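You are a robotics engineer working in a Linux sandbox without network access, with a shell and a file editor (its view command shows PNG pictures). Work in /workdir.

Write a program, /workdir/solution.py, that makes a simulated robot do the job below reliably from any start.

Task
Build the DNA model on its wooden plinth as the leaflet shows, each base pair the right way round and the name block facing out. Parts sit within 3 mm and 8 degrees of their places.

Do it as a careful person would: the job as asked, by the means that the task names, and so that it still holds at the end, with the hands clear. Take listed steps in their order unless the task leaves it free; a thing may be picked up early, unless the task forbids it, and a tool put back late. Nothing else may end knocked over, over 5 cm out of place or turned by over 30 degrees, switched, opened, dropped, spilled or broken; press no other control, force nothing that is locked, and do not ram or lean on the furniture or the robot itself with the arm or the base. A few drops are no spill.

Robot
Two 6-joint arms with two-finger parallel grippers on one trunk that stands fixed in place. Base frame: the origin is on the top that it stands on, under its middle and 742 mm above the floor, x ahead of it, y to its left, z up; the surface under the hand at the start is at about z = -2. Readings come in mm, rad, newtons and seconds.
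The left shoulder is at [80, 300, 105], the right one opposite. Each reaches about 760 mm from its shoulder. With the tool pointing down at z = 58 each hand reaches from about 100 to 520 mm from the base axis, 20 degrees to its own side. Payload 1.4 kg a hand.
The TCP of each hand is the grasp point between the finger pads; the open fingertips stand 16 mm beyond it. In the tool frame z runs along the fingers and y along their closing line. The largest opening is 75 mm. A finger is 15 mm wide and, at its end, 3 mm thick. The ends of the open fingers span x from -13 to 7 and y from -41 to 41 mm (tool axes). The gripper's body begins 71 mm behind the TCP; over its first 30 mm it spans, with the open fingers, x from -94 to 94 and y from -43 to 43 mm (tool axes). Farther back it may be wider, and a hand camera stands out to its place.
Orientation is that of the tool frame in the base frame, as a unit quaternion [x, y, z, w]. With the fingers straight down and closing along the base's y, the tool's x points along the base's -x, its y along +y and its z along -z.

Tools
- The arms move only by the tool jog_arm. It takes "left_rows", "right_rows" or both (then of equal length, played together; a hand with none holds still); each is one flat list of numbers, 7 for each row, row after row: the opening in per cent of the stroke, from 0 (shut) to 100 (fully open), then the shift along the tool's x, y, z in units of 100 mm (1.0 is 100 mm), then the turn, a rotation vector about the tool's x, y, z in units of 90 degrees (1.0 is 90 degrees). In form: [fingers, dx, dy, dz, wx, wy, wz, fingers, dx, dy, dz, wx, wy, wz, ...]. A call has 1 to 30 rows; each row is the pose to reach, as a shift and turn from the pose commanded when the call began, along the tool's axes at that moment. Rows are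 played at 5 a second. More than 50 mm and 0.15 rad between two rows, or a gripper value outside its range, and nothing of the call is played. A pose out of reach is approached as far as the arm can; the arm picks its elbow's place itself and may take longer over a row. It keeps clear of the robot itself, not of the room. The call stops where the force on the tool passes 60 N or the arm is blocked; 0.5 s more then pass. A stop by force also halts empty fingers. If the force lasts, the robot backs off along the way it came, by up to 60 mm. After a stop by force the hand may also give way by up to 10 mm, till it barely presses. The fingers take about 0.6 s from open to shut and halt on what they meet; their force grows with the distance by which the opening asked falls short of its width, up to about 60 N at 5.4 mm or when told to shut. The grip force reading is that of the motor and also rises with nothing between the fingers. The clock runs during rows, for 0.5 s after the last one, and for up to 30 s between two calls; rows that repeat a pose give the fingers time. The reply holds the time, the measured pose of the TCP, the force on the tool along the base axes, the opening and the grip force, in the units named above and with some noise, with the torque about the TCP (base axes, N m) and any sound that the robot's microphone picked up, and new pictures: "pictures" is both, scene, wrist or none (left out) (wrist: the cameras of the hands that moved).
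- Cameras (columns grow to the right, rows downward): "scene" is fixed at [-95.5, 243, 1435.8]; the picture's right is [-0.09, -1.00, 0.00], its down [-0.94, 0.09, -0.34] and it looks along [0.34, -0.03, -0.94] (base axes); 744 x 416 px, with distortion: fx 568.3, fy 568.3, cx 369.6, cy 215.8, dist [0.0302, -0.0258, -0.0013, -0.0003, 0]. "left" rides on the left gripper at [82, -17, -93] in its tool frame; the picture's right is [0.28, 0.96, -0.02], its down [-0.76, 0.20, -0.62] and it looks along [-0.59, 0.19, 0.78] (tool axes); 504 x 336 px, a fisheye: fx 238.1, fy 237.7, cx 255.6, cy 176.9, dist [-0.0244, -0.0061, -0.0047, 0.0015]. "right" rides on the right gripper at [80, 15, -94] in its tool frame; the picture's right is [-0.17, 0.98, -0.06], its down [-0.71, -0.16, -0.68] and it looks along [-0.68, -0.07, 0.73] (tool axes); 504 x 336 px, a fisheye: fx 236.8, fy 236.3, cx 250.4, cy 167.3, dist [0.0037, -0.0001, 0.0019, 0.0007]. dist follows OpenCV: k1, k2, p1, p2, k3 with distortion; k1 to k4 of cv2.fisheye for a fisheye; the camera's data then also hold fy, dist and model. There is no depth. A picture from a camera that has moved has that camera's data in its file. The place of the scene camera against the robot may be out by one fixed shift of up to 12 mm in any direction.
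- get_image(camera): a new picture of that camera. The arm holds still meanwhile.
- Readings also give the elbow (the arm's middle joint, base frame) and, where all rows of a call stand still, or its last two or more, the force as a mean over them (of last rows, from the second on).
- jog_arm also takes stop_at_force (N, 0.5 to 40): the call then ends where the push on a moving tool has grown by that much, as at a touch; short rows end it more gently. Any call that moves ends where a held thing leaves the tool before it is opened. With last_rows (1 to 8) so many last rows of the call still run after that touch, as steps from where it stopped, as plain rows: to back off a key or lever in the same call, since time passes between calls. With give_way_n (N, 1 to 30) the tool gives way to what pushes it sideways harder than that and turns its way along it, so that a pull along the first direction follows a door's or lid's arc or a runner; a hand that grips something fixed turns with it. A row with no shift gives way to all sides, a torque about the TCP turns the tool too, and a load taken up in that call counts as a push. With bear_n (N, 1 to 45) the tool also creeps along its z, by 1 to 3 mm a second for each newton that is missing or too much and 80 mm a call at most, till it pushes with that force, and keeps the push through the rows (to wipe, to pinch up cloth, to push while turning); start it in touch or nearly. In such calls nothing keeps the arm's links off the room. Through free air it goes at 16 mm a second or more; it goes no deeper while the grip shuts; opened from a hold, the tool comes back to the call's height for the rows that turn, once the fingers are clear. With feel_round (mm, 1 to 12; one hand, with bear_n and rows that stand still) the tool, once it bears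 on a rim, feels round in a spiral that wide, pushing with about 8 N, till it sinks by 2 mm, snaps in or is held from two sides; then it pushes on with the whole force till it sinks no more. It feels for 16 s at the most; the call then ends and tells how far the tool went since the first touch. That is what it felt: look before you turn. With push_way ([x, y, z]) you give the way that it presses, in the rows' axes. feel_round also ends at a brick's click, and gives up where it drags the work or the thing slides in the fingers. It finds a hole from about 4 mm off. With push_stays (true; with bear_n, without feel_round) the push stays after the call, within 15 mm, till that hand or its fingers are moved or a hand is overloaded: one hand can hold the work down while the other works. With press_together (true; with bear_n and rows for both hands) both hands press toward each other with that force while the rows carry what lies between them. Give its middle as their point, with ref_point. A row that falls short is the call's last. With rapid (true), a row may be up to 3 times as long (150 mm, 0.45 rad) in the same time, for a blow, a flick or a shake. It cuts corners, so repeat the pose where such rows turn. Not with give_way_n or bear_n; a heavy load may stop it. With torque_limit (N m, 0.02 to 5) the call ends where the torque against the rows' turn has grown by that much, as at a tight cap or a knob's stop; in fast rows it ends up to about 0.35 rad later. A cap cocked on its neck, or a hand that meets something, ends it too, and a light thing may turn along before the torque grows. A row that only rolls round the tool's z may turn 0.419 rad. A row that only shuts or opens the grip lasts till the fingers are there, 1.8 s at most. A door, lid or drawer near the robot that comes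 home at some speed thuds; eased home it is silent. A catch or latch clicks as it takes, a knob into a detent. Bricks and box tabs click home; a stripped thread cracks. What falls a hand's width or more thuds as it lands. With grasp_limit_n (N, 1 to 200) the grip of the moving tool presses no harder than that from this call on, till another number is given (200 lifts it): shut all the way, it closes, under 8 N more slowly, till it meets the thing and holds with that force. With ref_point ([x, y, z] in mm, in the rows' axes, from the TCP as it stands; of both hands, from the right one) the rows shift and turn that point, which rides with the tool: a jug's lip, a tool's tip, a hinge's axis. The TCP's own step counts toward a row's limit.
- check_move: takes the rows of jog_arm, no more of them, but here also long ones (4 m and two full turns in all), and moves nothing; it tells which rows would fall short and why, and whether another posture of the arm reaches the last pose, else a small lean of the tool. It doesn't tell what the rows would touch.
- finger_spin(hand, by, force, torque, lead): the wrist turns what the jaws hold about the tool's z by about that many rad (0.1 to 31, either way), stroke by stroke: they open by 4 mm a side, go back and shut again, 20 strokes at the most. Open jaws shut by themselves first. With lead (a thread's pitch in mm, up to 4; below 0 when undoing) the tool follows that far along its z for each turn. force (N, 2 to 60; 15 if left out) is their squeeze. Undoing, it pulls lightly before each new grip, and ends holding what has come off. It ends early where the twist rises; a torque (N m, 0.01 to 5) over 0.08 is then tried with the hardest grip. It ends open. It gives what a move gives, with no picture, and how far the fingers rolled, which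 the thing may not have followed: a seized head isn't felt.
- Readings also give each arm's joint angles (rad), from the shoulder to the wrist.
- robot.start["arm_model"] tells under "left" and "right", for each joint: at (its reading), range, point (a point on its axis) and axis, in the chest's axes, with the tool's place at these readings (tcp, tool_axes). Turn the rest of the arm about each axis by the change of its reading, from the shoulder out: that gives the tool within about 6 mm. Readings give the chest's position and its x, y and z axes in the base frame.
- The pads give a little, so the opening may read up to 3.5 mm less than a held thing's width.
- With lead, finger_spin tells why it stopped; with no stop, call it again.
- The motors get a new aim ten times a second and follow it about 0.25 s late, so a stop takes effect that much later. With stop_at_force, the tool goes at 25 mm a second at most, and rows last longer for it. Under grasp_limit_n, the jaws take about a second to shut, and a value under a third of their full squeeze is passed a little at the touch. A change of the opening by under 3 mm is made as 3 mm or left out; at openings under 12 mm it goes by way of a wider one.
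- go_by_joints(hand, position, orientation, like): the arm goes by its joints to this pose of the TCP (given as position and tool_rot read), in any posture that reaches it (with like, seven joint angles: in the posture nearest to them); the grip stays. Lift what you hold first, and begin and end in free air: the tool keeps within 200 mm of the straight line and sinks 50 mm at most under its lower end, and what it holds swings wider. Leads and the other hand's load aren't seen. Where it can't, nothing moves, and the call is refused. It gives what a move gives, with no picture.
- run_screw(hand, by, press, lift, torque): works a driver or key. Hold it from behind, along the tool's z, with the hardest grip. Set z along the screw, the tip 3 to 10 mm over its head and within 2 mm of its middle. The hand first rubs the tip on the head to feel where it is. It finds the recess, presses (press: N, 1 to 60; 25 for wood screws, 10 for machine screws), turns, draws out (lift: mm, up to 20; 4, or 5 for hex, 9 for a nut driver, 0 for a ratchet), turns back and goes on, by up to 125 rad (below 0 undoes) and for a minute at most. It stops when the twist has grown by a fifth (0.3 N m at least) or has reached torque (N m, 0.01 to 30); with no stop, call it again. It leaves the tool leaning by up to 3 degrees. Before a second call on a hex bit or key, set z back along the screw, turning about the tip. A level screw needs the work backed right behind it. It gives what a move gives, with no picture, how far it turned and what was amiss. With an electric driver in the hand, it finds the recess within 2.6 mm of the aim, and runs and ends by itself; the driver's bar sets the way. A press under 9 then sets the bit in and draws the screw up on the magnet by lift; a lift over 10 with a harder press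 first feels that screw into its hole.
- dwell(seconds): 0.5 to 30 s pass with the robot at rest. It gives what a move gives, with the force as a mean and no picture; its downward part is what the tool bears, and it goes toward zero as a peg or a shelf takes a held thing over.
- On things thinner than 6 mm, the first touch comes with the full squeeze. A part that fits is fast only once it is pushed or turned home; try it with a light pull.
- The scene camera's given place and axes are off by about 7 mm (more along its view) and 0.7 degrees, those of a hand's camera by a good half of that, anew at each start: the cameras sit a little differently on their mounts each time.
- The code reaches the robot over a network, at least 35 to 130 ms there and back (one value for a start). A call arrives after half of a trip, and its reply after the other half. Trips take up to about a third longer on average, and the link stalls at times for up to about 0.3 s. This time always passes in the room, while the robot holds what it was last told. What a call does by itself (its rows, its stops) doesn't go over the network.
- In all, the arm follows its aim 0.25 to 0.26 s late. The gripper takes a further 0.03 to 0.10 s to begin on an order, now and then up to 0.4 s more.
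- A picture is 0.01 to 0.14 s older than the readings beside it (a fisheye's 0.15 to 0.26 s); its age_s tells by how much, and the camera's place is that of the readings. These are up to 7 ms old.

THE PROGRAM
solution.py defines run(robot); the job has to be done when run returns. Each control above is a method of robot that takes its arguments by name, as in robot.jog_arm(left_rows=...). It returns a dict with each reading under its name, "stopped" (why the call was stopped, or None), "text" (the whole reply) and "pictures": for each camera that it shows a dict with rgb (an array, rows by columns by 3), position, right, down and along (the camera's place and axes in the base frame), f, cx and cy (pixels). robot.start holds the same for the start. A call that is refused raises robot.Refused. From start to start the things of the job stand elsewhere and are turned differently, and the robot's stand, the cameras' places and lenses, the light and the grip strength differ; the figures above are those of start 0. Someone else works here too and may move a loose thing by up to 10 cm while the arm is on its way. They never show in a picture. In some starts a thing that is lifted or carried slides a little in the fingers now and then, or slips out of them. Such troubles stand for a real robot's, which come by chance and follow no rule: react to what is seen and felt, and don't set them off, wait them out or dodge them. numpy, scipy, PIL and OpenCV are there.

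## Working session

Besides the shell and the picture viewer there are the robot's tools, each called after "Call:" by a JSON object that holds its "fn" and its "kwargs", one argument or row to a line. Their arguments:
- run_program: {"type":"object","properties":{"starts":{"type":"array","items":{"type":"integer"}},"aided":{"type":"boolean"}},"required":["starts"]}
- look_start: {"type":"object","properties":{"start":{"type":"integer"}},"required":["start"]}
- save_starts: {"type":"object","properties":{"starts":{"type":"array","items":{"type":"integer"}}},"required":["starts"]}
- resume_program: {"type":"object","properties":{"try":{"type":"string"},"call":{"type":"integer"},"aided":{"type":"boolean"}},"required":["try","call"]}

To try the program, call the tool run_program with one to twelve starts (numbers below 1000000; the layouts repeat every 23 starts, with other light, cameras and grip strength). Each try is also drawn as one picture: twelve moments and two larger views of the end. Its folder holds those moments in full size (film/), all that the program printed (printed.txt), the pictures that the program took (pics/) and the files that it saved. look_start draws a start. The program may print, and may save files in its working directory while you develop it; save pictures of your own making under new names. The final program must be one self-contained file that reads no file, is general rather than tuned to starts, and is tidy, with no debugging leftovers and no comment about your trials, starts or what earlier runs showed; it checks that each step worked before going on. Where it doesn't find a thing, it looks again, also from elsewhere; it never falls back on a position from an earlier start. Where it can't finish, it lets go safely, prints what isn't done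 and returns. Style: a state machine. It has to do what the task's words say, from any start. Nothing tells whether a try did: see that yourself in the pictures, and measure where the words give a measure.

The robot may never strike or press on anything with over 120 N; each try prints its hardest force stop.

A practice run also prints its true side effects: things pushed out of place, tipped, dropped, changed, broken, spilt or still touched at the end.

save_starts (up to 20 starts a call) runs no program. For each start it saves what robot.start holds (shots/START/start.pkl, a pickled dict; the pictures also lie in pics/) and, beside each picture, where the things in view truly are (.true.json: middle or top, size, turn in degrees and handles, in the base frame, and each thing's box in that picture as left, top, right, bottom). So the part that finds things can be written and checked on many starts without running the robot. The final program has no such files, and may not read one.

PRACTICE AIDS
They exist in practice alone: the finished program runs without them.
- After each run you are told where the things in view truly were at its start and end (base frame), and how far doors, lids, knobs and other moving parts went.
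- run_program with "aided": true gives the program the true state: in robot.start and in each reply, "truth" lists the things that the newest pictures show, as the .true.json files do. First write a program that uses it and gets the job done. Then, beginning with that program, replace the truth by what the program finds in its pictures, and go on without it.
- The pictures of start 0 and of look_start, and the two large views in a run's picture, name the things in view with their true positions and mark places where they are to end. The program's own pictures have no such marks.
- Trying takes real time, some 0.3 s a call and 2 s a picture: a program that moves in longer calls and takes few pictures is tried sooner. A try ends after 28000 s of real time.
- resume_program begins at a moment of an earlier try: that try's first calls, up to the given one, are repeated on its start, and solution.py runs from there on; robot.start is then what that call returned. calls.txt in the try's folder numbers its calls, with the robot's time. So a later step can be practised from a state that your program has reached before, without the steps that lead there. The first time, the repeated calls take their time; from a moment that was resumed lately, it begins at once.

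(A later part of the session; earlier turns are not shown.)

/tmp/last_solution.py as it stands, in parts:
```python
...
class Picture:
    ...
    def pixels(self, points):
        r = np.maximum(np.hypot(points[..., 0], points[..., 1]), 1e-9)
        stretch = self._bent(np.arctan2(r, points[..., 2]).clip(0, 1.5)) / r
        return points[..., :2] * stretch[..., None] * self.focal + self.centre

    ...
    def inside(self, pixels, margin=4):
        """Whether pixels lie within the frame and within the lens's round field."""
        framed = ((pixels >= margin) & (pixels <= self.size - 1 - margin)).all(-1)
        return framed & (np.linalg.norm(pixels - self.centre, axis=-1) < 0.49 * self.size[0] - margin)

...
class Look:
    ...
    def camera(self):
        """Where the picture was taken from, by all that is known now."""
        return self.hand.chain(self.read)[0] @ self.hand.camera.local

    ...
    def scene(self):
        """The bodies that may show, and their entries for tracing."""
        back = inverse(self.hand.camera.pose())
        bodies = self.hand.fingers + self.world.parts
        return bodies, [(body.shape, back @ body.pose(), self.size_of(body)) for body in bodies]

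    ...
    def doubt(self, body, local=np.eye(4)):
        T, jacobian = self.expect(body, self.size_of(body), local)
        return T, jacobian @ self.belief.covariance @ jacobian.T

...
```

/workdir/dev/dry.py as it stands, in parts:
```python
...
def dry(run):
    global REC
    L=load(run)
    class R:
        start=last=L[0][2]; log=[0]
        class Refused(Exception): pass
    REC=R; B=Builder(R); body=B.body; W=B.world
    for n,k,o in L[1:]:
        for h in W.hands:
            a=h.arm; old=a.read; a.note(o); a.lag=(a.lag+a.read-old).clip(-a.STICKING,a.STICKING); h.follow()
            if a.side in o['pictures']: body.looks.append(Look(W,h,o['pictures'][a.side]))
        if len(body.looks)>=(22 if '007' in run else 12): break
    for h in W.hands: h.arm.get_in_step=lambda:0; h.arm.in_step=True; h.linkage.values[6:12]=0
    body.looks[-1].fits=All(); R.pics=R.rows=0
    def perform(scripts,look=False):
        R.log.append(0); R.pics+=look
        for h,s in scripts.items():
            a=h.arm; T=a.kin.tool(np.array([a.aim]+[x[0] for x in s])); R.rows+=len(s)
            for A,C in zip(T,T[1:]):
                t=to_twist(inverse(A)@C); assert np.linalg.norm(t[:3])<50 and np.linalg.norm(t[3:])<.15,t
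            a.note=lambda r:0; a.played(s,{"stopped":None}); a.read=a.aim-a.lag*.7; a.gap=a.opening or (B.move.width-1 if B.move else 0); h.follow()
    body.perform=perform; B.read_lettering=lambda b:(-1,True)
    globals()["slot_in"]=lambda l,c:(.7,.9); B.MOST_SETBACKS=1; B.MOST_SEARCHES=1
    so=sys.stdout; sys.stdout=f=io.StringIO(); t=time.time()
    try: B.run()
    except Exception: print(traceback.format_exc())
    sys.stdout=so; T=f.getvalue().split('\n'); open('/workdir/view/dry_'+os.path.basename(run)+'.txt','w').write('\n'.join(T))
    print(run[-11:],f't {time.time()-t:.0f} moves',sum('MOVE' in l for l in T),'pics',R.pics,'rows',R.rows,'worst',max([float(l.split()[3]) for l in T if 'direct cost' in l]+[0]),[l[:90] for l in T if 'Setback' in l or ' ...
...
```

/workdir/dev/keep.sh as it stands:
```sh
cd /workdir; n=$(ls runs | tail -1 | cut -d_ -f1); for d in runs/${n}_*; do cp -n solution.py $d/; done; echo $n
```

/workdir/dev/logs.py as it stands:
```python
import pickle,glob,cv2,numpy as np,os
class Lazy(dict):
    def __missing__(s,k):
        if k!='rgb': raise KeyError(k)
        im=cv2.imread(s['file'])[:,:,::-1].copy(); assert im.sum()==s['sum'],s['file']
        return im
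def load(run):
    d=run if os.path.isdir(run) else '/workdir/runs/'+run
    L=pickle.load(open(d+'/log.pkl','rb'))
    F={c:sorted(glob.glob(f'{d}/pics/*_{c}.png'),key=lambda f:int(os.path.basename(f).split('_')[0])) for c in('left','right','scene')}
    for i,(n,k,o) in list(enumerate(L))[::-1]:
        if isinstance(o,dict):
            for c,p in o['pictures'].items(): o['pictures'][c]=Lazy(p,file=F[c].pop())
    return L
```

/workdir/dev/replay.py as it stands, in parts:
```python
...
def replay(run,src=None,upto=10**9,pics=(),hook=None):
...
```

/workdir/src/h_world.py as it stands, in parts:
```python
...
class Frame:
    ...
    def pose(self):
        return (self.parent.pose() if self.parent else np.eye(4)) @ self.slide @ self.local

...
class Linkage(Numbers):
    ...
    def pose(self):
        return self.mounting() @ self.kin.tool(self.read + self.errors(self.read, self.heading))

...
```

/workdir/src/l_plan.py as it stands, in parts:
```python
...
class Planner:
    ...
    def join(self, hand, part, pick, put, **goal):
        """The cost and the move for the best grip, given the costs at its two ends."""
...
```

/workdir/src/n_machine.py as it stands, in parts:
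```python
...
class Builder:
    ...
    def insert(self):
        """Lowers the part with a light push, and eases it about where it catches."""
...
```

Call:
{"fn": "run_program", "kwargs": {
  "starts": [46,47,48,50],
  "aided": true
}}

```text
start 46: the program ran to its end; ended at 609 s after 220 calls; force stops 0; side effects: none; picture: runs/016_start46/film.png
truly, at the start (base frame, mm): model plinth middle [342.0, 211.0, 24.0], turned -99.0 degrees; name block middle [467.0, -135.0, 8.0], turned -24.0 degrees; backbone rung middle [166.0, 218.0, 11.0], turned -75.0 degrees; green and red base pair middle [170.0, -49.0, 2.0], turned 29.0 degrees; backbone rung middle [352.0, 415.0, 11.0], turned 11.0 degrees; green and red base pair middle [417.0, 96.0, 2.0], turned -2.0 degrees; backbone rung middle [277.0, 540.0, 11.0], turned 3.0 degrees; yellow and blue base pair middle [228.0, 83.0, 2.0], turned -29.0 degrees; backbone rung middle [173.0, 642.0, 11.0], turned -102.0 degrees; yellow and blue base pair middle [441.0, 5.0, 2.0], turned -162.0 degrees; backbone rung middle [489.0, 265.0, 11.0], turned 77.0 degrees; yellow and blue base pair middle [365.0, -98.0, 2.0], turned -179.0 degrees; backbone rung middle [488.0, 456.0, 11.0], turned 22.0 degrees; green and red base pair middle [215.0, 29.0, 2.0], turned -3.0 degrees; backbone rung middle [426.0, 663.0, 11.0], turned 69.0 degrees; green and red base pair middle [425.0, -50.0, 2.0], turned 2.0 degrees
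truly, at the end (base frame, mm): model plinth middle [342.0, 211.0, 24.0], turned -99.0 degrees; name block middle [290.0, 219.0, 29.0], turned -99.0 degrees; backbone rung middle [342.0, 210.0, 75.0], turned -83.0 degrees; green and red base pair middle [170.0, -49.0, 2.0], turned 29.0 degrees; backbone rung middle [341.0, 210.0, 93.0], turned -47.0 degrees; green and red base pair middle [342.0, 210.0, 57.0], turned -119.0 degrees; backbone rung middle [318.0, 60.0, 11.0], turned 60.0 degrees; yellow and blue base pair middle [341.0, 209.0, 94.0], turned -47.0 degrees; yellow and blue base pair middle [441.0, 5.0, 2.0], turned -162.0 degrees; backbone rung middle [342.0, 210.0, 56.0], turned 61.0 degrees; yellow and blue base pair middle [365.0, -98.0, 2.0], turned -179.0 degrees; backbone rung middle [488.0, 456.0, 11.0], turned 22.0 degrees; green and red base pair middle [215.0, 29.0, 2.0], turned -3.0 degrees; backbone rung middle [426.0, 663.0, 11.0], turned 69.0 degrees; green and red base pair middle [425.0, -50.0, 2.0], turned 2.0 degrees; backbone rung middle [626.0, 491.0, 11.0], turned -88.0 degrees
21 moves 13 setbacks; Not done: rung 4, base pair 4, rung 5, base pair 5, rung 6, base pair

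start 47: the program ran to its end; ended at 821 s after 317 calls; force stops 0; side effects: none; picture: runs/016_start47/film.png
truly, at the start (base frame, mm): model plinth middle [246.0, 223.0, 28.0], turned -95.0 degrees; name block middle [363.0, -167.0, 10.0], turned 28.0 degrees; backbone rung middle [268.0, 335.0, 14.0], turned -18.0 degrees; backbone rung middle [226.0, 469.0, 14.0], turned 20.0 degrees; green and red base pair middle [239.0, -118.0, 4.0], turned -8.0 degrees; backbone rung middle [284.0, 550.0, 14.0], turned -17.0 degrees; backbone rung middle [296.0, 704.0, 14.0], turned 178.0 degrees; yellow and blue base pair middle [359.0, 44.0, 4.0], turned 3.0 degrees; backbone rung middle [419.0, 191.0, 14.0], turned -100.0 degrees; yellow and blue base pair middle [181.0, 74.0, 4.0], turned 167.0 degrees; backbone rung middle [532.0, 606.0, 14.0], turned -155.0 degrees; green and red base pair middle [396.0, -82.0, 4.0], turned -4.0 degrees; backbone rung middle [467.0, 504.0, 14.0], turned 160.0 degrees; green and red base pair middle [406.0, 85.0, 4.0], turned -29.0 degrees; backbone rung middle [530.0, 410.0, 14.0], turned -160.0 degrees; green and red base pair middle [347.0, -16.0, 4.0], turned -154.0 degrees
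truly, at the end (base frame, mm): model plinth middle [246.0, 223.0, 28.0], turned -95.0 degrees; name block middle [189.0, 229.0, 33.0], turned -95.0 degrees; backbone rung middle [246.0, 224.0, 83.0], turned -79.0 degrees; green and red base pair middle [246.0, 224.0, 164.0], turned -115.0 degrees; backbone rung middle [246.0, 224.0, 103.0], turned -43.0 degrees; green and red base pair middle [246.0, 223.0, 184.0], turned 101.0 degrees; backbone rung middle [246.0, 224.0, 123.0], turned -7.0 degrees; yellow and blue base pair middle [246.0, 224.0, 124.0], turned -7.0 degrees; backbone rung middle [246.0, 224.0, 163.0], turned 65.0 degrees; yellow and blue base pair middle [246.0, 224.0, 104.0], turned -43.0 degrees; backbone rung middle [246.0, 224.0, 63.0], turned -115.0 degrees; yellow and blue base pair middle [246.0, 224.0, 144.0], turned -151.0 degrees; backbone rung middle [247.0, 224.0, 203.0], turned 137.0 degrees; green and red base pair middle [246.0, 224.0, 204.0], turned 137.0 degrees; backbone rung middle [246.0, 224.0, 143.0], turned 29.0 degrees; green and red base pair middle [246.0, 223.0, 64.0], turned -115.0 degrees
28 moves 3 setbacks; The model is built.

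start 48: the program ran to its end; ended at 675 s after 267 calls; force stops 0; side effects: none; picture: runs/016_start48/film.png
truly, at the start (base frame, mm): model plinth middle [298.0, -190.0, 19.0], turned -49.0 degrees; name block middle [578.0, -510.0, 3.0], turned 12.0 degrees; backbone rung middle [345.0, -34.0, 6.0], turned 23.0 degrees; green and red base pair middle [186.0, -452.0, -3.0], turned -25.0 degrees; backbone rung middle [329.0, 70.0, 6.0], turned -6.0 degrees; green and red base pair middle [331.0, -444.0, -3.0], turned 177.0 degrees; backbone rung middle [253.0, 162.0, 6.0], turned -1.0 degrees; yellow and blue base pair middle [451.0, -491.0, -3.0], turned 0.0 degrees; backbone rung middle [263.0, 328.0, 6.0], turned -67.0 degrees; yellow and blue base pair middle [487.0, -289.0, -3.0], turned -15.0 degrees; backbone rung middle [534.0, -210.0, 6.0], turned -94.0 degrees; yellow and blue base pair middle [331.0, -378.0, -3.0], turned -173.0 degrees; backbone rung middle [455.0, -46.0, 6.0], turned -92.0 degrees; green and red base pair middle [439.0, -413.0, -3.0], turned 10.0 degrees; backbone rung middle [587.0, 99.0, 6.0], turned -30.0 degrees; green and red base pair middle [483.0, -363.0, -3.0], turned -12.0 degrees
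truly, at the end (base frame, mm): model plinth middle [298.0, -190.0, 19.0], turned -49.0 degrees; name block middle [260.0, -224.0, 23.0], turned -49.0 degrees; backbone rung middle [298.0, -190.0, 50.0], turned -69.0 degrees; green and red base pair middle [298.0, -190.0, 142.0], turned -69.0 degrees; backbone rung middle [298.0, -190.0, 68.0], turned -33.0 degrees; green and red base pair middle [299.0, -190.0, 70.0], turned 147.0 degrees; backbone rung middle [298.0, -190.0, 140.0], turned -69.0 degrees; yellow and blue base pair middle [298.0, -190.0, 196.0], turned 39.0 degrees; backbone rung middle [298.0, -190.0, 194.0], turned -141.0 degrees; yellow and blue base pair middle [299.0, -191.0, 88.0], turned 3.0 degrees; backbone rung middle [298.0, -190.0, 104.0], turned -141.0 degrees; yellow and blue base pair middle [298.0, -190.0, 124.0], turned -105.0 degrees; backbone rung middle [298.0, -190.0, 86.0], turned -177.0 degrees; green and red base pair middle [298.0, -190.0, 160.0], turned 147.0 degrees; backbone rung middle [298.0, -190.0, 158.0], turned -33.0 degrees; green and red base pair middle [298.0, -190.0, 178.0], turned -177.0 degrees
23 moves 1 setbacks; The model is built.

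start 50: the program ran to its end; ended at 709 s after 280 calls; force stops 0; side effects: none; picture: runs/016_start50/film.png
truly, at the start (base frame, mm): model plinth middle [335.0, -136.0, 17.0], turned 91.0 degrees; name block middle [468.0, -459.0, 1.0], turned 0.0 degrees; backbone rung middle [247.0, 38.0, 4.0], turned 24.0 degrees; green and red base pair middle [459.0, -209.0, -4.0], turned -23.0 degrees; backbone rung middle [486.0, -117.0, 4.0], turned 101.0 degrees; green and red base pair middle [434.0, -333.0, -4.0], turned -160.0 degrees; backbone rung middle [325.0, 207.0, 4.0], turned 19.0 degrees; yellow and blue base pair middle [318.0, -460.0, -4.0], turned -180.0 degrees; backbone rung middle [258.0, 312.0, 4.0], turned -100.0 degrees; yellow and blue base pair middle [272.0, -294.0, -4.0], turned 5.0 degrees; backbone rung middle [139.0, 90.0, 4.0], turned 175.0 degrees; yellow and blue base pair middle [394.0, -293.0, -4.0], turned 12.0 degrees; backbone rung middle [551.0, 102.0, 4.0], turned -175.0 degrees; green and red base pair middle [226.0, -251.0, -4.0], turned -180.0 degrees; backbone rung middle [520.0, 191.0, 4.0], turned -177.0 degrees; green and red base pair middle [320.0, -400.0, -4.0], turned 173.0 degrees
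truly, at the end (base frame, mm): model plinth middle [335.0, -136.0, 17.0], turned 91.0 degrees; name block middle [386.0, -135.0, 21.0], turned 91.0 degrees; backbone rung middle [335.0, -136.0, 48.0], turned 71.0 degrees; green and red base pair middle [336.0, -136.0, 49.0], turned 71.0 degrees; backbone rung middle [335.0, -136.0, 65.0], turned 107.0 degrees; green and red base pair middle [336.0, -136.0, 67.0], turned -73.0 degrees; backbone rung middle [336.0, -136.0, 118.0], turned 35.0 degrees; yellow and blue base pair middle [336.0, -136.0, 102.0], turned 179.0 degrees; backbone rung middle [336.0, -137.0, 189.0], turned 179.0 degrees; backbone rung middle [335.0, -136.0, 83.0], turned 143.0 degrees; yellow and blue base pair middle [336.0, -136.0, 84.0], turned 143.0 degrees; backbone rung middle [336.0, -137.0, 171.0], turned 143.0 degrees; green and red base pair middle [336.0, -137.0, 173.0], turned -36.0 degrees; backbone rung middle [336.0, -136.0, 101.0], turned 179.0 degrees; yellow and blue base pair middle [336.0, -136.0, 190.0], turned 179.0 degrees; top knob middle [336.0, -137.0, 206.0], turned 179.0 degrees
23 moves 0 setbacks; The model is built.
```

```bash
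cd /workdir; sh dev/keep.sh; sed -i 's/body.perform=perform;/body.perform=perform; body.push=lambda *a:0;/' dev/dry.py; python dev/judge.py 016_start47 016_start48 016_start50; for s in 47 48 50; do echo == $s; grep "Setback\|slid\|LOSE\|ADD\|STOP\|REFUS\|SEARCH" runs/016_start$s/trace.txt | cut -c1-130|head -30; tail -14 runs/016_start$s/trace.txt | cut -c1-150; done
```

```text
016
016_start47 blk(-1,-1,0) r1(-1,0,0) p1(0,0,0) r2(-1,0,0) r3(-1,0,0) p3(-1,0,0) r4(-1,0,0) p4(-1,0,0) r5(-1,0,0) p5(-1,0,0) r6(-1,0,0) p6(-1,0,0) p7(0,0,0) r8(-1,1,0) p8(-1,0,0)
016_start48 blk(1,1,0) r1(0,0,0) r2(0,0,0) p2(1,1,0) r3(0,0,0) p3(1,0,0) r4(0,0,0) p5(0,0,0) r6(0,0,0) p6(0,0,0) r7(0,0,0) p7(0,0,0) p8(0,0,0) r9(0,0,0) p9(0,0,0)
016_start50 blk(0,-1,0) r1(0,0,0) p1(0,-1,0) r2(0,0,0) p2(0,-1,0) r3(0,0,0) p3(0,-1,0) p4(0,-1,0) r5(0,-1,0) p5(-1,-1,0) p6(-1,-1,0) r7(-1,-1,0) r8(-1,-1,0) p8(-1,-1,1) r9(-1,-1,0)
== 47
  [34] ADD rung [301. 400.  -1.] 0.04 
  [34] LOSE rung [268. 335.  -1.] 10 
Setback: the rung is not where it was
  [111] ADD G-C pair [130. 101.  -1.] 0.01 
  [117] LOSE G-C pair [130. 101.  -1.] 1 
  [194] LOSE A-T pair [396. -83.  -1.] 65 
Setback: the A-T pair is not where it was
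  [196] ADD A-T pair [395. -83.  -0.] 0.03 
Setback: the A-T pair does not sit in the fingers as it did
  [203] slid A-T pair 0.80 0.88 [0.32 0.35 0.37] [-0.07 -0.78  0.66] 
  [221] slid rung 0.18 0.91 [-3.8  -2.89  0.93] [-0.01  0.15  0.45] 
  [288] approach [ 3.04  0.77 33.49] F [ 0.8  0.1 -0.1] q 1.00/71 -!
  [289] approach [-1.18 -0.29 -0.2 ] F [ 0.  -0.2  0.7] q 0.86/72 -!
  [294] slot 50.00 0.98 
  [299] direct cost 2.41 ideal 0.54 
[299] t=768 MOVE left cap [220.  -1.  -1.] -> cap w 31.4 lean -25
  [301] approach [ 0.93  0.75 36.41] F [ 0.   2.2 -0.2] q 1.00/77 0.00/0!
  [302] approach [-0.38 -0.6  -0.45] F [-0.2 -0.8  1.4] q 0.95/76 -!
  [306] align [ 0.81 -0.41  5.55] [-0.37 -0.42 -0.08] F [-0.6 -0.2  0.2] q 0.75/48 0.79/76
  [308] insert -3.00 [ 0.27 -0.02 -0.12] [ 0.44  1.23 -0.24] F [-0.2 -0.5  2.3] q 0.70/44 0.78/65
  [310] released [ 0.49 -0.06 -0.08] [0.02 0.16 0.13] [-0.03 -0.37] F [ 0.6  1.  -0.5] q 0.72/71 0.83/72
  [310] thumb 22 -7.23 
  [314] thumb on [ 0.55  0.95 -2.58] [ 0.5 -2.3  2.8] 
  [316] insert 0.08 F [-0.4 -0.7 -0.4] q 0.99/70 0.62/85
The model is built.
== 48
  [9] slid name block 0.22 0.84 [3.15 6.32 1.23] [ 0.03 -0.06  0.85] 
  [9] LOSE cap [ 545. -443.   -7.] 5 
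  [9] ADD cap [ 543. -437.   -6.] 0.01 
  [201] slid A-T pair 0.77 0.90 [-0.4   0.21 -0.34] [0.27 0.38 0.31] 
Setback: the seat for rung 9 does not show
  [240] approach [-1.83  3.6  35.46] F [-2.1  0.3  0. ] q 1.00/71 -!
  [241] approach [ 0.24 -0.53 -0.51] F [ 0.6 -0.3  0.1] q 0.94/72 -!
  [245] slot 12.00 0.99 
  [250] direct cost 1.46 ideal 0.34 
[250] t=627 MOVE right cap [ 422. -401.   -6.] -> cap w 28.2 lean -15
  [251] approach [-0.71 -0.91 33.33] F [-1.9 -0.1 -0.4] q 1.00/72 -!
  [252] approach [ 0.44 -0.25 -0.01] F [-0.1 -1.2  0.5] q 0.99/77 -!
  [256] align [-0.1   0.15  4.49] [ 0.55  2.93 -0.08] F [ 0.3 -0.7 -0.4] q 0.84/45 0.89/76
  [258] insert -3.00 [ 0.41 -0.1   0.14] [0.55 1.76 0.  ] F [ 0.3 -0.1  2.7] q 0.84/44 0.90/73
  [260] released [ 0.76 -0.24  0.33] [ 0.13  0.03 -0.06] [-0.07 -1.05] F [1.4 0.1 1. ] q 0.97/61 0.89/91
  [260] thumb 41 -4.84 
  [264] thumb on [-0.91  0.01 -2.92] [1.2 0.3 4.2] 
  [266] insert -0.06 F [ 0.8 -0.5 -0.1] q 0.80/66 0.89/109
The model is built.
== 50
  [61] slid A-T pair 0.75 0.85 [-0.29  0.19 -0.2 ] [0.38 0.58 0.02] 
  [183] slid A-T pair 0.84 0.94 [-1.35  0.39 -1.14] [-0.04  0.83  0.39] 
  [251] approach [-0.64 -0.19  0.69] F [-0.1  0.4 -0.2] q 0.77/79 -!
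  [256] slot -20.00 0.99 
  [262] direct cost 1.49 ideal 0.33 
[262] t=662 MOVE right cap [ 400. -400.   -8.] -> cap w 27.7 lean -15
  [263] approach [-0.05  1.25 32.78] F [ 0.8 -0.2  0.4] q 1.00/72 -!
  [264] approach [ 0.55 -1.04  1.67] F [-1.4  0.7  0.4] q 0.96/75 -!
  [268] align [ 0.94 -0.38  5.89] [ 0.1  -0.36 -0.05] F [ 0.9 -0.1  0. ] q 0.88/40 0.90/77
  [269] align [-0.52 -0.23  4.18] [-0.02  0.2   0.02] F [-0.9 -0.4 -0.6] q 0.72/40 0.92/81
  [271] insert -3.00 [-0.12 -0.22  0.24] [ 0.26 -0.33 -0.07] F [0.2 0.7 1.9] q 0.68/41 0.94/83
  [273] released [-0.23 -0.23  0.21] [0.16 0.04 0.13] [-0.34  0.29] F [1.5 0.  1.6] q 0.86/63 0.85/86
  [273] thumb 46 -3.06 
  [277] thumb on [-0.17 -2.15 -1.92] [-0.2  1.2  4.3] 
  [279] insert 0.11 F [ 0.2  1.  -1.3] q 0.99/69 0.84/105
The model is built.
```

```bash
cd /workdir && grep -v "block guess" runs/016_start46/trace.txt | awk '/base pair 3/{f=1} f' | cut -c1-150 | head -70
```

```text
[98] t=251 MOVE left G-C pair [229.  83.  -2.] -> base pair 3 w 21.2 lean -5
  [99] approach [ 1.91 -1.05 36.97] F [ 0.1  0.2 -0.1] q 1.00/173 0.70/194
  [100] approach [-1.32  0.51 -0.28] F [-0.4  0.9  4. ] q 0.96/204 0.50/97!
  [104] align [-0.61 -0.62 19.06] [-0.21  0.01  0.02] F [-0.4  0.4 -0.1] q 0.86/180 0.81/86
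  [106] insert 3.37 [ 0.71 -0.66  2.38] [0.09 0.13 0.24] F [ 0.9 -0.1 -0.5] q 0.86/180 0.81/86
  [107] insert -3.00 [ 0.33 -0.39  0.27] [-0.05 -0.15 -0.02] F [1.5 0.  4.8] q 0.91/140 0.73/115
  [109] released [ 0.26 -0.48  0.38] [-0.09 -0.21 -0.55] [ 0.77 -0.05] F [0.3 0.2 0.2] q 0.92/144 0.93/134
  [109] direct cost 1.36 ideal 0.00 
[109] t=275 MOVE left rung [276. 539.  -2.] -> rung 4 w 9.8 lean 0
  [110] ADD plinth [343. 216.  -2.] 0.03 
  [110] approach [-0.26 -1.92 34.01] F [1.8 1.8 0.2] q 0.84/235 -!
  [111] approach [-0.9  -0.41  0.32] F [-0.9 -1.9  0. ] q 0.81/235 -!
Setback: the rung does not sit in the fingers as it did
  [119] direct cost 0.86 ideal 0.00 
[119] t=307 MOVE left rung [420. 340.  -2.] -> rung 4 w 15.7 lean 5
  [120] approach [ 0.25 -0.84 31.06] F [-1.4  0.  -1.1] q 0.94/301 -!
  [121] approach [-0.16 -0.21  0.52] F [0.2 0.8 0.7] q 0.90/305 -!
Setback: the seat for rung 4 does not show
  [129] direct cost 0.82 ideal 0.00 
[129] t=336 MOVE left rung [340.  61.  -2.] -> rung 4 w 15.7 lean 5
  [130] approach [ 0.22  0.11 29.3 ] F [ 0.1 -0.2 -0.1] q 0.95/294 -!
  [131] approach [-1.48 -0.41  0.5 ] F [-0.7  0.3  0.7] q 0.91/309 -!
Setback: the seat for rung 4 does not show
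  [139] direct cost 0.88 ideal 0.00 
[139] t=365 MOVE left rung [320.  58.  -2.] -> rung 4 w 15.7 lean 0
  [140] approach [-0.69 -1.17 31.66] F [ 1.2 -0.2 -0.4] q 0.96/302 0.16/46!
  [141] approach [ 0.15 -0.27  0.72] F [-0.6  0.4  0.2] q 0.87/309 0.25/39!
Setback: the seat for rung 4 does not show
  [149] direct cost 0.88 ideal 0.00 
[149] t=397 MOVE left rung [320.  59.  -2.] -> rung 4 w 15.7 lean 0
  [150] approach [-0.93 -0.54 31.  ] F [ 0.2 -0.1  0.2] q 0.94/310 -!
  [151] approach [-1.12 -0.51 -0.86] F [-0.7 -0.3 -0.3] q 0.86/309 -!
Setback: the seat for rung 4 does not show
  [159] direct cost 0.86 ideal 0.00 
[159] t=426 MOVE left rung [320.  59.  -2.] -> rung 4 w 15.7 lean 0
  [160] approach [-1.9  -1.46 33.3 ] F [-1.5  0.4 -0.6] q 0.93/299 0.11/41!
  [161] approach [-0.04 -0.04 -0.97] F [-1.5  0.9  0.7] q 0.86/314 0.23/37!
Setback: the seat for rung 4 does not show
  [169] direct cost 0.84 ideal 0.00 
[169] t=459 MOVE left rung [342.  56.  -2.] -> rung 4 w 15.7 lean 0
  [170] approach [-0.9  -1.62 32.13] F [ 1.2 -0.8 -0.2] q 0.94/312 0.09/96!
  [171] approach [ 0.09  1.01 -0.04] F [ 0.2 -0.3  0.5] q 0.85/311 0.07/64!
Setback: the seat for rung 4 does not show
  [179] direct cost 0.87 ideal 0.00 
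[179] t=492 MOVE left rung [420. 340.  -2.] -> rung 4 w 9.8 lean 0
  [180] approach [-1.57  1.45 33.94] F [ 0.5 -0.1  0.8] q 0.78/238 -!
  [181] approach [-0.07 -0.4  -0.48] F [-0.4 -0.2  0.7] q 0.79/238 -!
Setback: the seat for rung 4 does not show
  [189] direct cost 0.79 ideal 0.00 
[189] t=522 MOVE left rung [420. 340.  -2.] -> rung 4 w 15.7 lean 5
  [190] approach [-0.69 -0.6  31.56] F [2.5 0.7 1.6] q 0.95/296 -!
  [191] approach [-0.14  0.72  1.29] F [0.1 0.6 0.8] q 0.92/305 -!
Setback: the seat for rung 4 does not show
  [199] direct cost 0.80 ideal 0.00 
[199] t=551 MOVE left rung [401. 361.  -2.] -> rung 4 w 15.7 lean 5
  [200] approach [-0.63 -0.28 31.31] F [-0.1  0.1 -0.4] q 0.96/294 -!
  [201] approach [-1.73 -0.04  0.7 ] F [ 0.6 -0.7  0.7] q 0.91/299 -!
Setback: the seat for rung 4 does not show
  [209] direct cost 0.87 ideal 0.00 
[209] t=577 MOVE left rung [379. 361.  -2.] -> rung 4 w 15.7 lean 0
  [210] approach [-0.3   1.81 32.95] F [ 1.5  0.6 -0.4] q 0.93/300 -!
  [211] approach [ 0.5  -0.26 -0.01] F [0.1 0.1 0.6] q 0.82/309 -!
Setback: the seat for rung 4 does not show
Not done: rung 4, base pair 4, rung 5, base pair 5, rung 6, base pair 6, rung 7, base pair 7, rung 8, base pair 8, rung 9, base pair 9, cap.
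```

View /workdir/runs/016_start50/film.png

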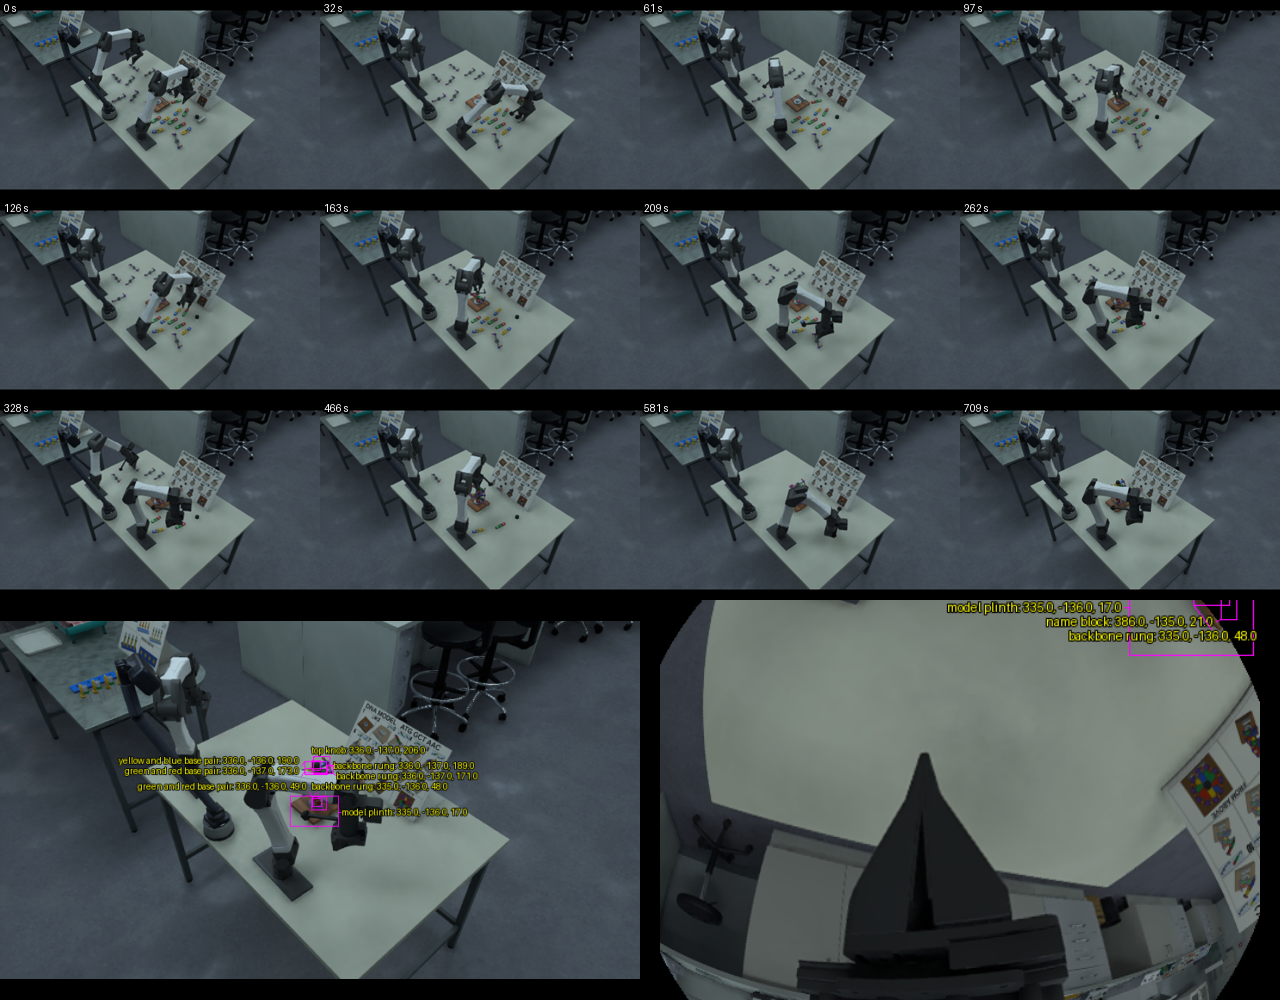

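```bash
cd /workdir && cat dev/replay.py; (time SC=1.3 COLS=2 python dev/replay.py 016_start46 -p 110 114) 2>&1 | tail -8 | cut -c1-300
```

```text
# replay.py RUN [solution file] [-p call call ...]: feeds a try's replies to the program again
import os
os.environ['OMP_NUM_THREADS']=os.environ['OPENBLAS_NUM_THREADS']='1'
import sys
sys.path.insert(0,'/workdir/dev')
from logs import load
import numpy as np,cv2
class End(BaseException): pass
class Replay:
    class Refused(Exception): pass
    def __init__(s,L,upto=10**9): s.L=L; s.i=0; s.start=L[0][2]; s.upto=upto; s.last=s.start; s.log=[0]; s.warned=False
    def __getattr__(s,n):
        def f(**k):
            s.i+=1
            if s.i>=len(s.L) or s.i>s.upto: raise End
            n0,k0,o=s.L[s.i]; s.log.append(0)
            if n0!=n or set(k)!=set(k0): print('DIVERGED at',s.i,n,list(k),n0,list(k0)); raise End
            if isinstance(o,str): raise s.Refused(o)
            s.last=o; return o
        return f
def replay(run,src=None,upto=10**9,pics=(),hook=None):
    d=run if os.path.isdir(run) else '/workdir/runs/'+run
    src=src or d+'/solution.py'
    if not os.path.exists(src): src='/workdir/solution.py'
    G={'__name__':'sol'}; exec(compile(open(src).read(),src,'exec'),G)
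    R=G['REC']=Replay(load(d),upto); G['LOOKS']=looks={}
    init=G['Look'].__init__
    def spy(self,*a,**k):
        init(self,*a,**k); G['W']=self.world
        if R.i in pics: looks.setdefault(R.i,[]).append(self)
        if hook: hook(G,R,self)
    G['Look'].__init__=spy
    try: G.get('_run',G['run'])(R)
    except End: pass
    return G
if __name__=='__main__':
    a=sys.argv[1:]; pics=[]
    if '-p' in a: pics=list(map(int,a[a.index('-p')+1:])); a=a[:a.index('-p')]
    if pics and not os.environ.get('V'): sys.stdout=open('/dev/null','w')
    G=replay(a[0],a[1] if a[1:] else None,max(pics) if pics else 10**9,pics)
    if pics:
        s=open('/workdir/dev/lib.py').read(); exec(s[s.index('def draw'):],G)
        G['sheet']([G['draw'](l,float(os.environ.get('SC',1.5))) for k in pics for l in G['LOOKS'].get(k,[])],int(os.environ.get('COLS',2)))

real	0m42.539s
user	0m42.327s
sys	0m0.467s
```

View /workdir/view/a.png

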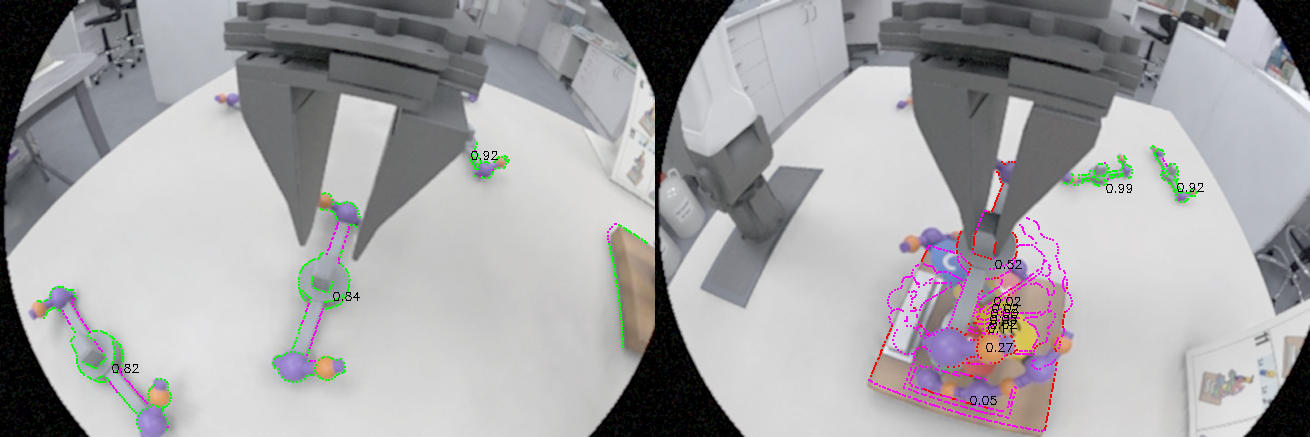

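```bash
cd /workdir && grep "^ *\[\(19[2-9]\|20[0-4]\|21[89]\|22[0-6]\)\]\|Setback" runs/016_start47/trace.txt | cut -c1-140; grep -B4 Setback runs/016_start48/trace.txt | cut -c1-140; nproc; (SC=1.3 COLS=2 python dev/replay.py 016_start47 -p 194 200 201 202 221) 2>&1 | tail -8 | cut -c1-300
```

```text
Setback: the rung is not where it was
  [193] approach [ 1.85 -0.04 34.92] F [0.4 0.9 0.5] q 1.00/161 -!
  [194] LOSE A-T pair [396. -83.  -1.] 65 
Setback: the A-T pair is not where it was
  [196] ADD A-T pair [395. -83.  -0.] 0.03 
  [196] direct cost 7.66 ideal 2.23 
[196] t=490 MOVE right A-T pair [ 238. -119.   -1.] -> base pair 7 w 23.2 lean -45
  [197] approach [ 2.13  0.12 34.93] F [0.4 0.7 1.1] q 0.99/161 -!
  [198] approach [-0.69 -0.13 -1.2 ] F [-2.3  0.7  5.2] q 0.74/124 -!
Setback: the A-T pair does not sit in the fingers as it did
  [203] slid A-T pair 0.80 0.88 [0.32 0.35 0.37] [-0.07 -0.78  0.66] 
  [218] insert -3.00 [ 0.06  0.18 -0.01] [-0.26  0.45  0.  ] F [ 0.4 -0.2  3.2] q 0.92/105 0.81/106
  [220] released [-0.26  0.02 -0.07] [0.04 0.24 0.06] [-0.06 -0.1 ] F [ 0.3  0.4 -0.8] q 0.93/126 0.91/128
  [220] direct cost 3.74 ideal 0.32 
[220] t=554 MOVE left rung [532. 605.  -1.] -> rung 8 w 10.7 lean -25
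  [221] slid rung 0.18 0.91 [-3.8  -2.89  0.93] [-0.01  0.15  0.45] 
  [221] approach [-1.85 -3.74 35.64] F [-5.  -3.  -1.2] q 0.91/256 -!
  [222] approach [ 0.07  2.93 -1.21] F [2.4 0.6 0.4] q 0.86/240 -!
  [223] approach [-1.18  1.57 -0.53] F [ 1.   0.7 -0.1] q 0.88/235 -!
  [206] direct cost 7.68 ideal 0.25 
[206] t=502 MOVE left rung [265. 327.  -6.] -> rung 9 w 15.5 lean -40
  [208] approach [ 2.86 -0.18 36.39] F [1.5 1.2 0.1] q 0.88/320 -!
  [209] approach [-0.47 -0.08 -0.43] F [ 0.5 -0.1  0.8] q 0.94/323 -!
Setback: the seat for rung 9 does not show
2
```

View /workdir/view/a.png

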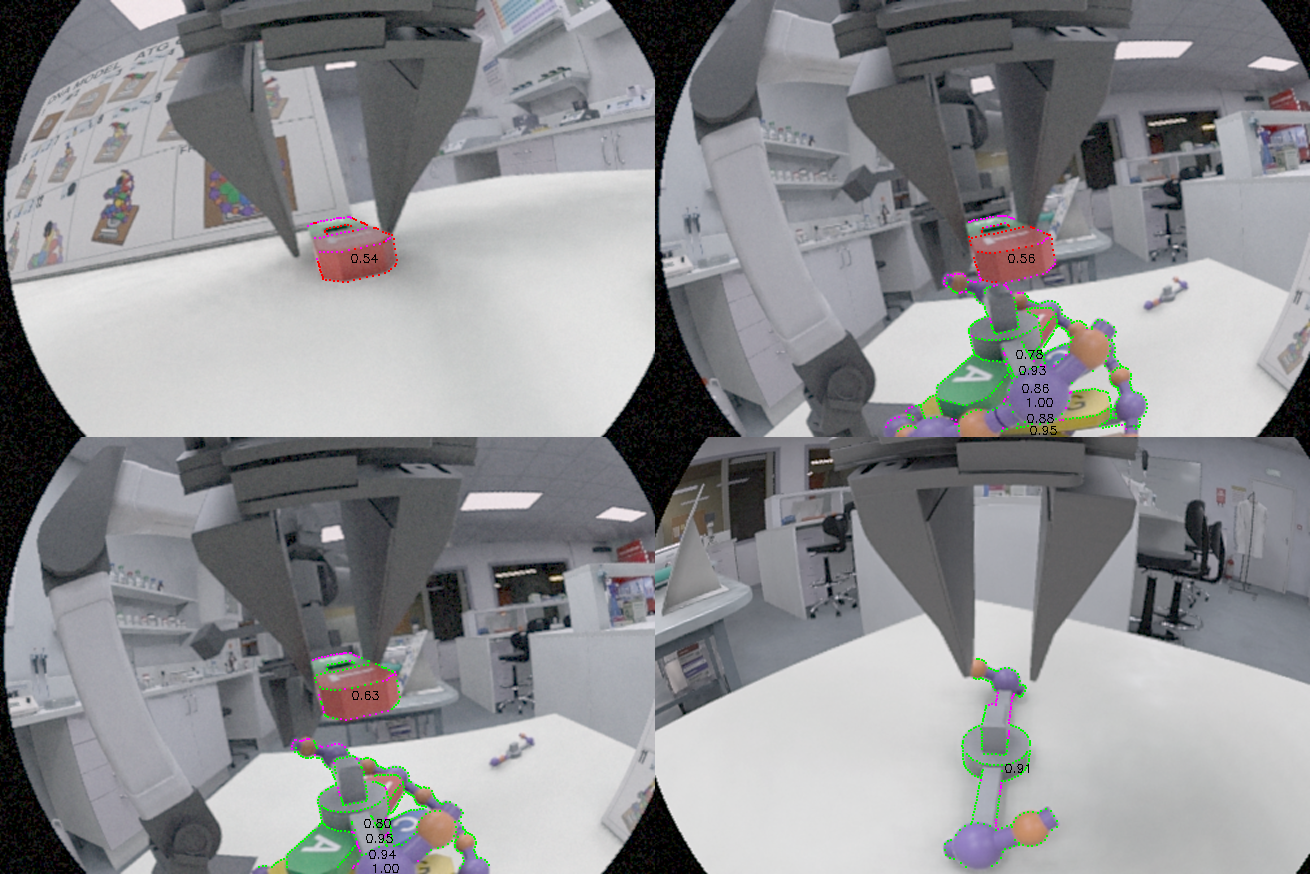

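```bash
cd /workdir && sed -n 210,216p runs/016_start48/calls.txt | cut -c1-80; (SC=1.3 COLS=2 python dev/replay.py 016_start48 -p 212 213 214) 2>&1 | tail -8 | cut -c1-300
```

```text
210 512.2 s jog_arm
211 513.8 s jog_arm
212 519.9 s jog_arm
213 521.8 s jog_arm
214 526.3 s jog_arm
215 529.1 s jog_arm
216 530.5 s jog_arm
```

View /workdir/view/a.png

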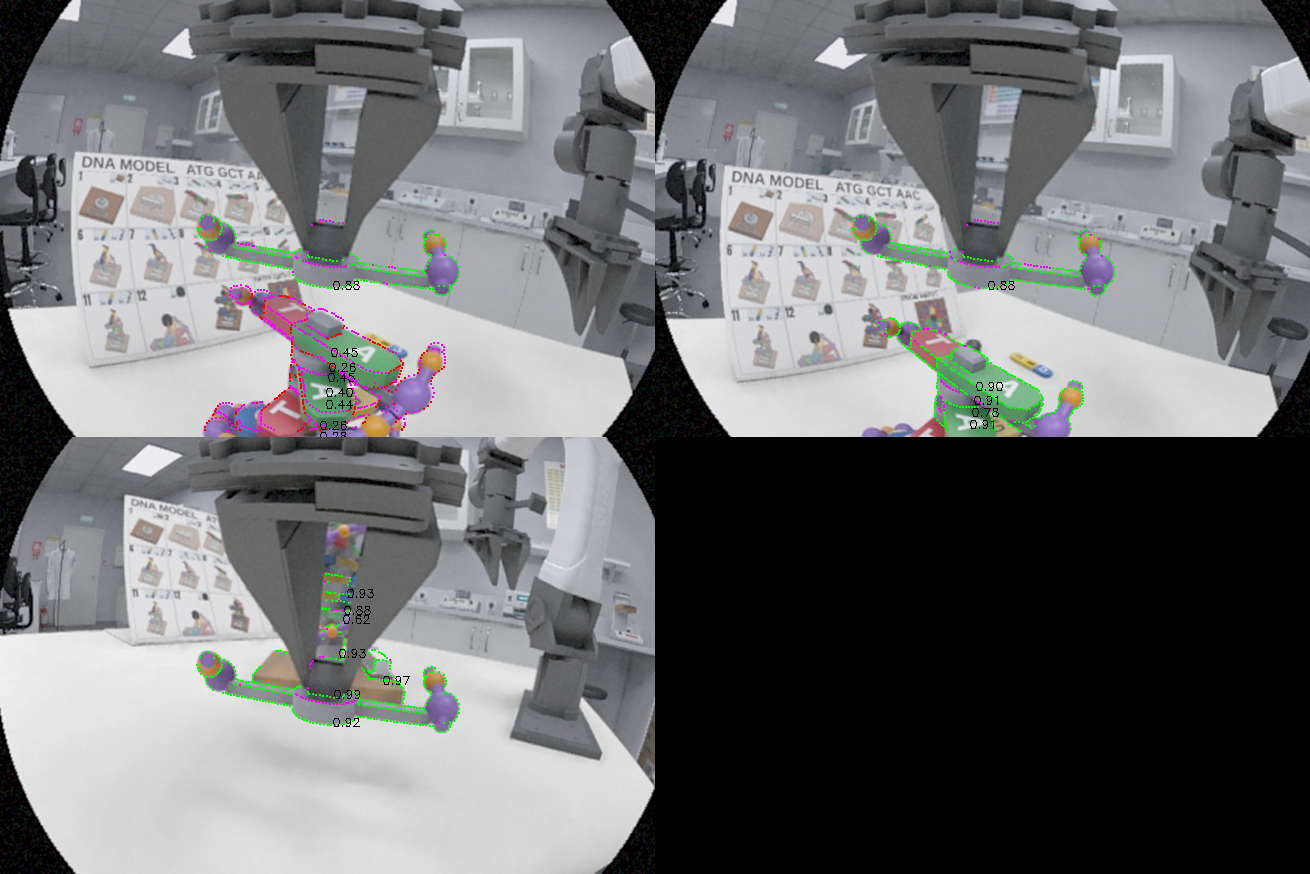

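```bash
cd /workdir && cat > dev/quarter.py <<'E'
import sys; sys.path.insert(0,'/workdir/dev')
from replay import *
out=sys.stdout; sys.stdout=open('/dev/null','w')
def hook(G,R,lk):
    W=lk.world; P=W.plinth
    if not P or (R.i>10 and R.i%5): return
    T,_=lk.doubt(P)
    if np.linalg.norm(T[:3,3])>520: return
    res=[]
    for k in range(4):
        Tk=T@G['turn'](z=k*np.pi/2)
        sc=[e for b,e in zip(*lk.scene()) if b is not P and b.parent is not P]+[(p.shape,Tk@p.local,W.size) for p in W.parts if p.parent is P]
        f=G['Fit'](lk.picture,sc+[(P.shape,Tk,W.size)],len(sc),lk.hand.camera.pose()[2,:3],np.diag(G['spread']((3,3,1),(.3,.3,3))**2))
        if f.count:
            o=f.outline; fit=o.solids>0
            res.append((f.quality,f.count,(f.matched*2-1.)[fit]@o.trust[fit]))
        else: res.append((0,0,0))
    if res[0][1]: print(R.i,sum(p.parent is P for p in W.parts),int(lk.picture.inside(lk.picture.pixels(T[:3,3]))),' '.join('%.2f/%d/%.0f'%r for r in res),file=out)
for r in sys.argv[2:]: print(r,file=out); replay(r,None,int(sys.argv[1]),hook=hook)
E
python dev/quarter.py 10 016_start46 016_start47 016_start48 012_start3 012_start6 012_start10 > view/q1.txt & python dev/quarter.py 200 016_start50 > view/q2.txt; wait; cat view/q1.txt view/q2.txt
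```

```text
016_start46
3 0 1 0.92/243/33 0.80/296/-7 0.89/226/12 0.87/221/8
4 0 1 0.91/354/109 0.52/434/-122 0.55/432/-75 0.55/352/-76
5 0 1 0.92/505/188 0.70/340/-31 0.80/305/3 0.69/327/-35
6 0 1 0.95/463/180 0.70/297/-46 0.87/270/5 0.61/366/-96
7 0 0 0.88/142/30 0.86/103/-6 0.78/114/-14 0.38/236/-125
8 0 1 0.88/155/11 0.73/157/-18 0.74/166/-16 0.84/154/-0
016_start47
5 0 1 0.96/684/293 0.67/552/-51 0.72/631/-1 0.69/541/-36
6 0 1 0.92/706/292 0.61/691/-77 0.61/681/-82 0.56/690/-156
7 0 0 0.94/80/2 0.93/80/2 0.56/134/-41 0.36/212/-124
016_start48
0 0 1 0.85/335/94 0.55/326/-62 0.72/243/13 0.79/229/18
3 0 0 0.88/213/42 0.54/371/-52 0.48/304/-83 0.65/272/-30
4 0 1 0.91/212/34 0.84/217/11 0.87/235/20 0.82/263/5
5 0 0 1.00/79/27 0.50/72/-29 1.00/49/0 0.98/48/0
6 0 1 0.98/630/271 0.73/478/-19 0.73/491/-8 0.68/527/-61
7 0 1 0.96/568/229 0.65/495/-48 0.76/423/-2 0.63/494/-83
012_start3
3 0 1 0.89/339/86 0.65/334/-30 0.54/469/-83 0.59/395/-72
4 0 1 0.92/288/59 0.85/246/12 0.89/243/27 0.83/294/4
5 0 0 0.58/53/0 0.58/52/0 0.50/52/0 0.52/52/0
6 0 1 0.94/401/146 0.66/309/-60 0.85/237/1 0.63/312/-55
7 0 1 0.95/444/157 0.63/362/-86 0.86/262/-3 0.78/267/-17
8 0 0 0.68/91/9 0.54/98/-3 0.36/154/-43 0.47/87/-5
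012_start6
3 0 1 0.94/251/46 0.81/306/-4 0.85/238/5 0.88/229/10
4 0 0 1.00/116/11 0.65/183/-51 0.39/324/-122 0.90/126/-1
5 0 1 0.92/631/224 0.69/434/-44 0.71/474/-30 0.67/425/-55
6 0 1 0.93/622/227 0.64/541/-62 0.73/507/-18 0.60/564/-126
7 0 0 0.78/50/0 0.80/51/0 0.81/52/0 0.59/73/-20
012_start10
3 0 1 0.93/570/236 0.62/468/-65 0.63/527/-49 0.58/531/-108
4 0 1 0.92/324/81 0.84/273/8 0.83/267/11 0.77/323/-13
6 0 1 0.94/554/221 0.70/413/-36 0.80/347/9 0.71/369/-24
7 0 1 0.93/414/147 0.66/268/-60 0.85/224/-9 0.69/286/-53
016_start50
3 0 1 0.88/474/184 0.46/370/-44 0.73/291/58 0.53/387/-32
4 0 1 0.90/239/34 0.72/318/-3 0.62/325/-43 0.77/259/20
5 0 1 0.87/179/24 0.80/201/7 0.82/186/14 0.80/164/11
6 0 1 0.86/358/66 0.63/425/-38 0.56/510/-107 0.59/460/-90
7 0 1 0.85/242/28 0.59/313/-44 0.45/459/-146 0.58/333/-71
15 0 1 0.95/493/190 0.63/654/8 0.53/719/-86 0.56/708/-98
20 1 1 0.63/320/63 0.42/428/-26 0.47/381/10 0.50/314/38
25 1 1 0.93/428/138 0.60/381/3 0.54/451/-63 0.63/412/-3
30 2 0 1.00/40/0 0.98/41/0 0.98/41/0 0.98/41/0
35 2 1 0.97/409/128 0.68/361/-12 0.59/433/-58 0.67/384/-30
75 6 0 0.63/232/75 0.45/156/17 0.46/159/17 0.33/216/-35
80 6 1 0.97/214/56 0.70/177/-24 0.69/188/-31 0.45/287/-100
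115 9 0 0.87/90/27 0.47/84/-22 0.40/80/0 0.57/68/-12
120 10 0 0.83/91/11 0.50/97/-30 0.42/84/-3 0.63/78/-18
140 11 0 0.98/43/1 0.34/130/-60 0.84/50/0 0.57/76/-14
150 12 1 0.74/157/-10 0.73/176/-4 0.60/175/-23 0.74/178/-1
160 12 1 0.97/58/4 0.49/150/-48 0.62/91/-29 0.48/130/-30
165 13 1 0.98/59/2 0.50/140/-32 0.65/84/-23 0.54/128/-17
```

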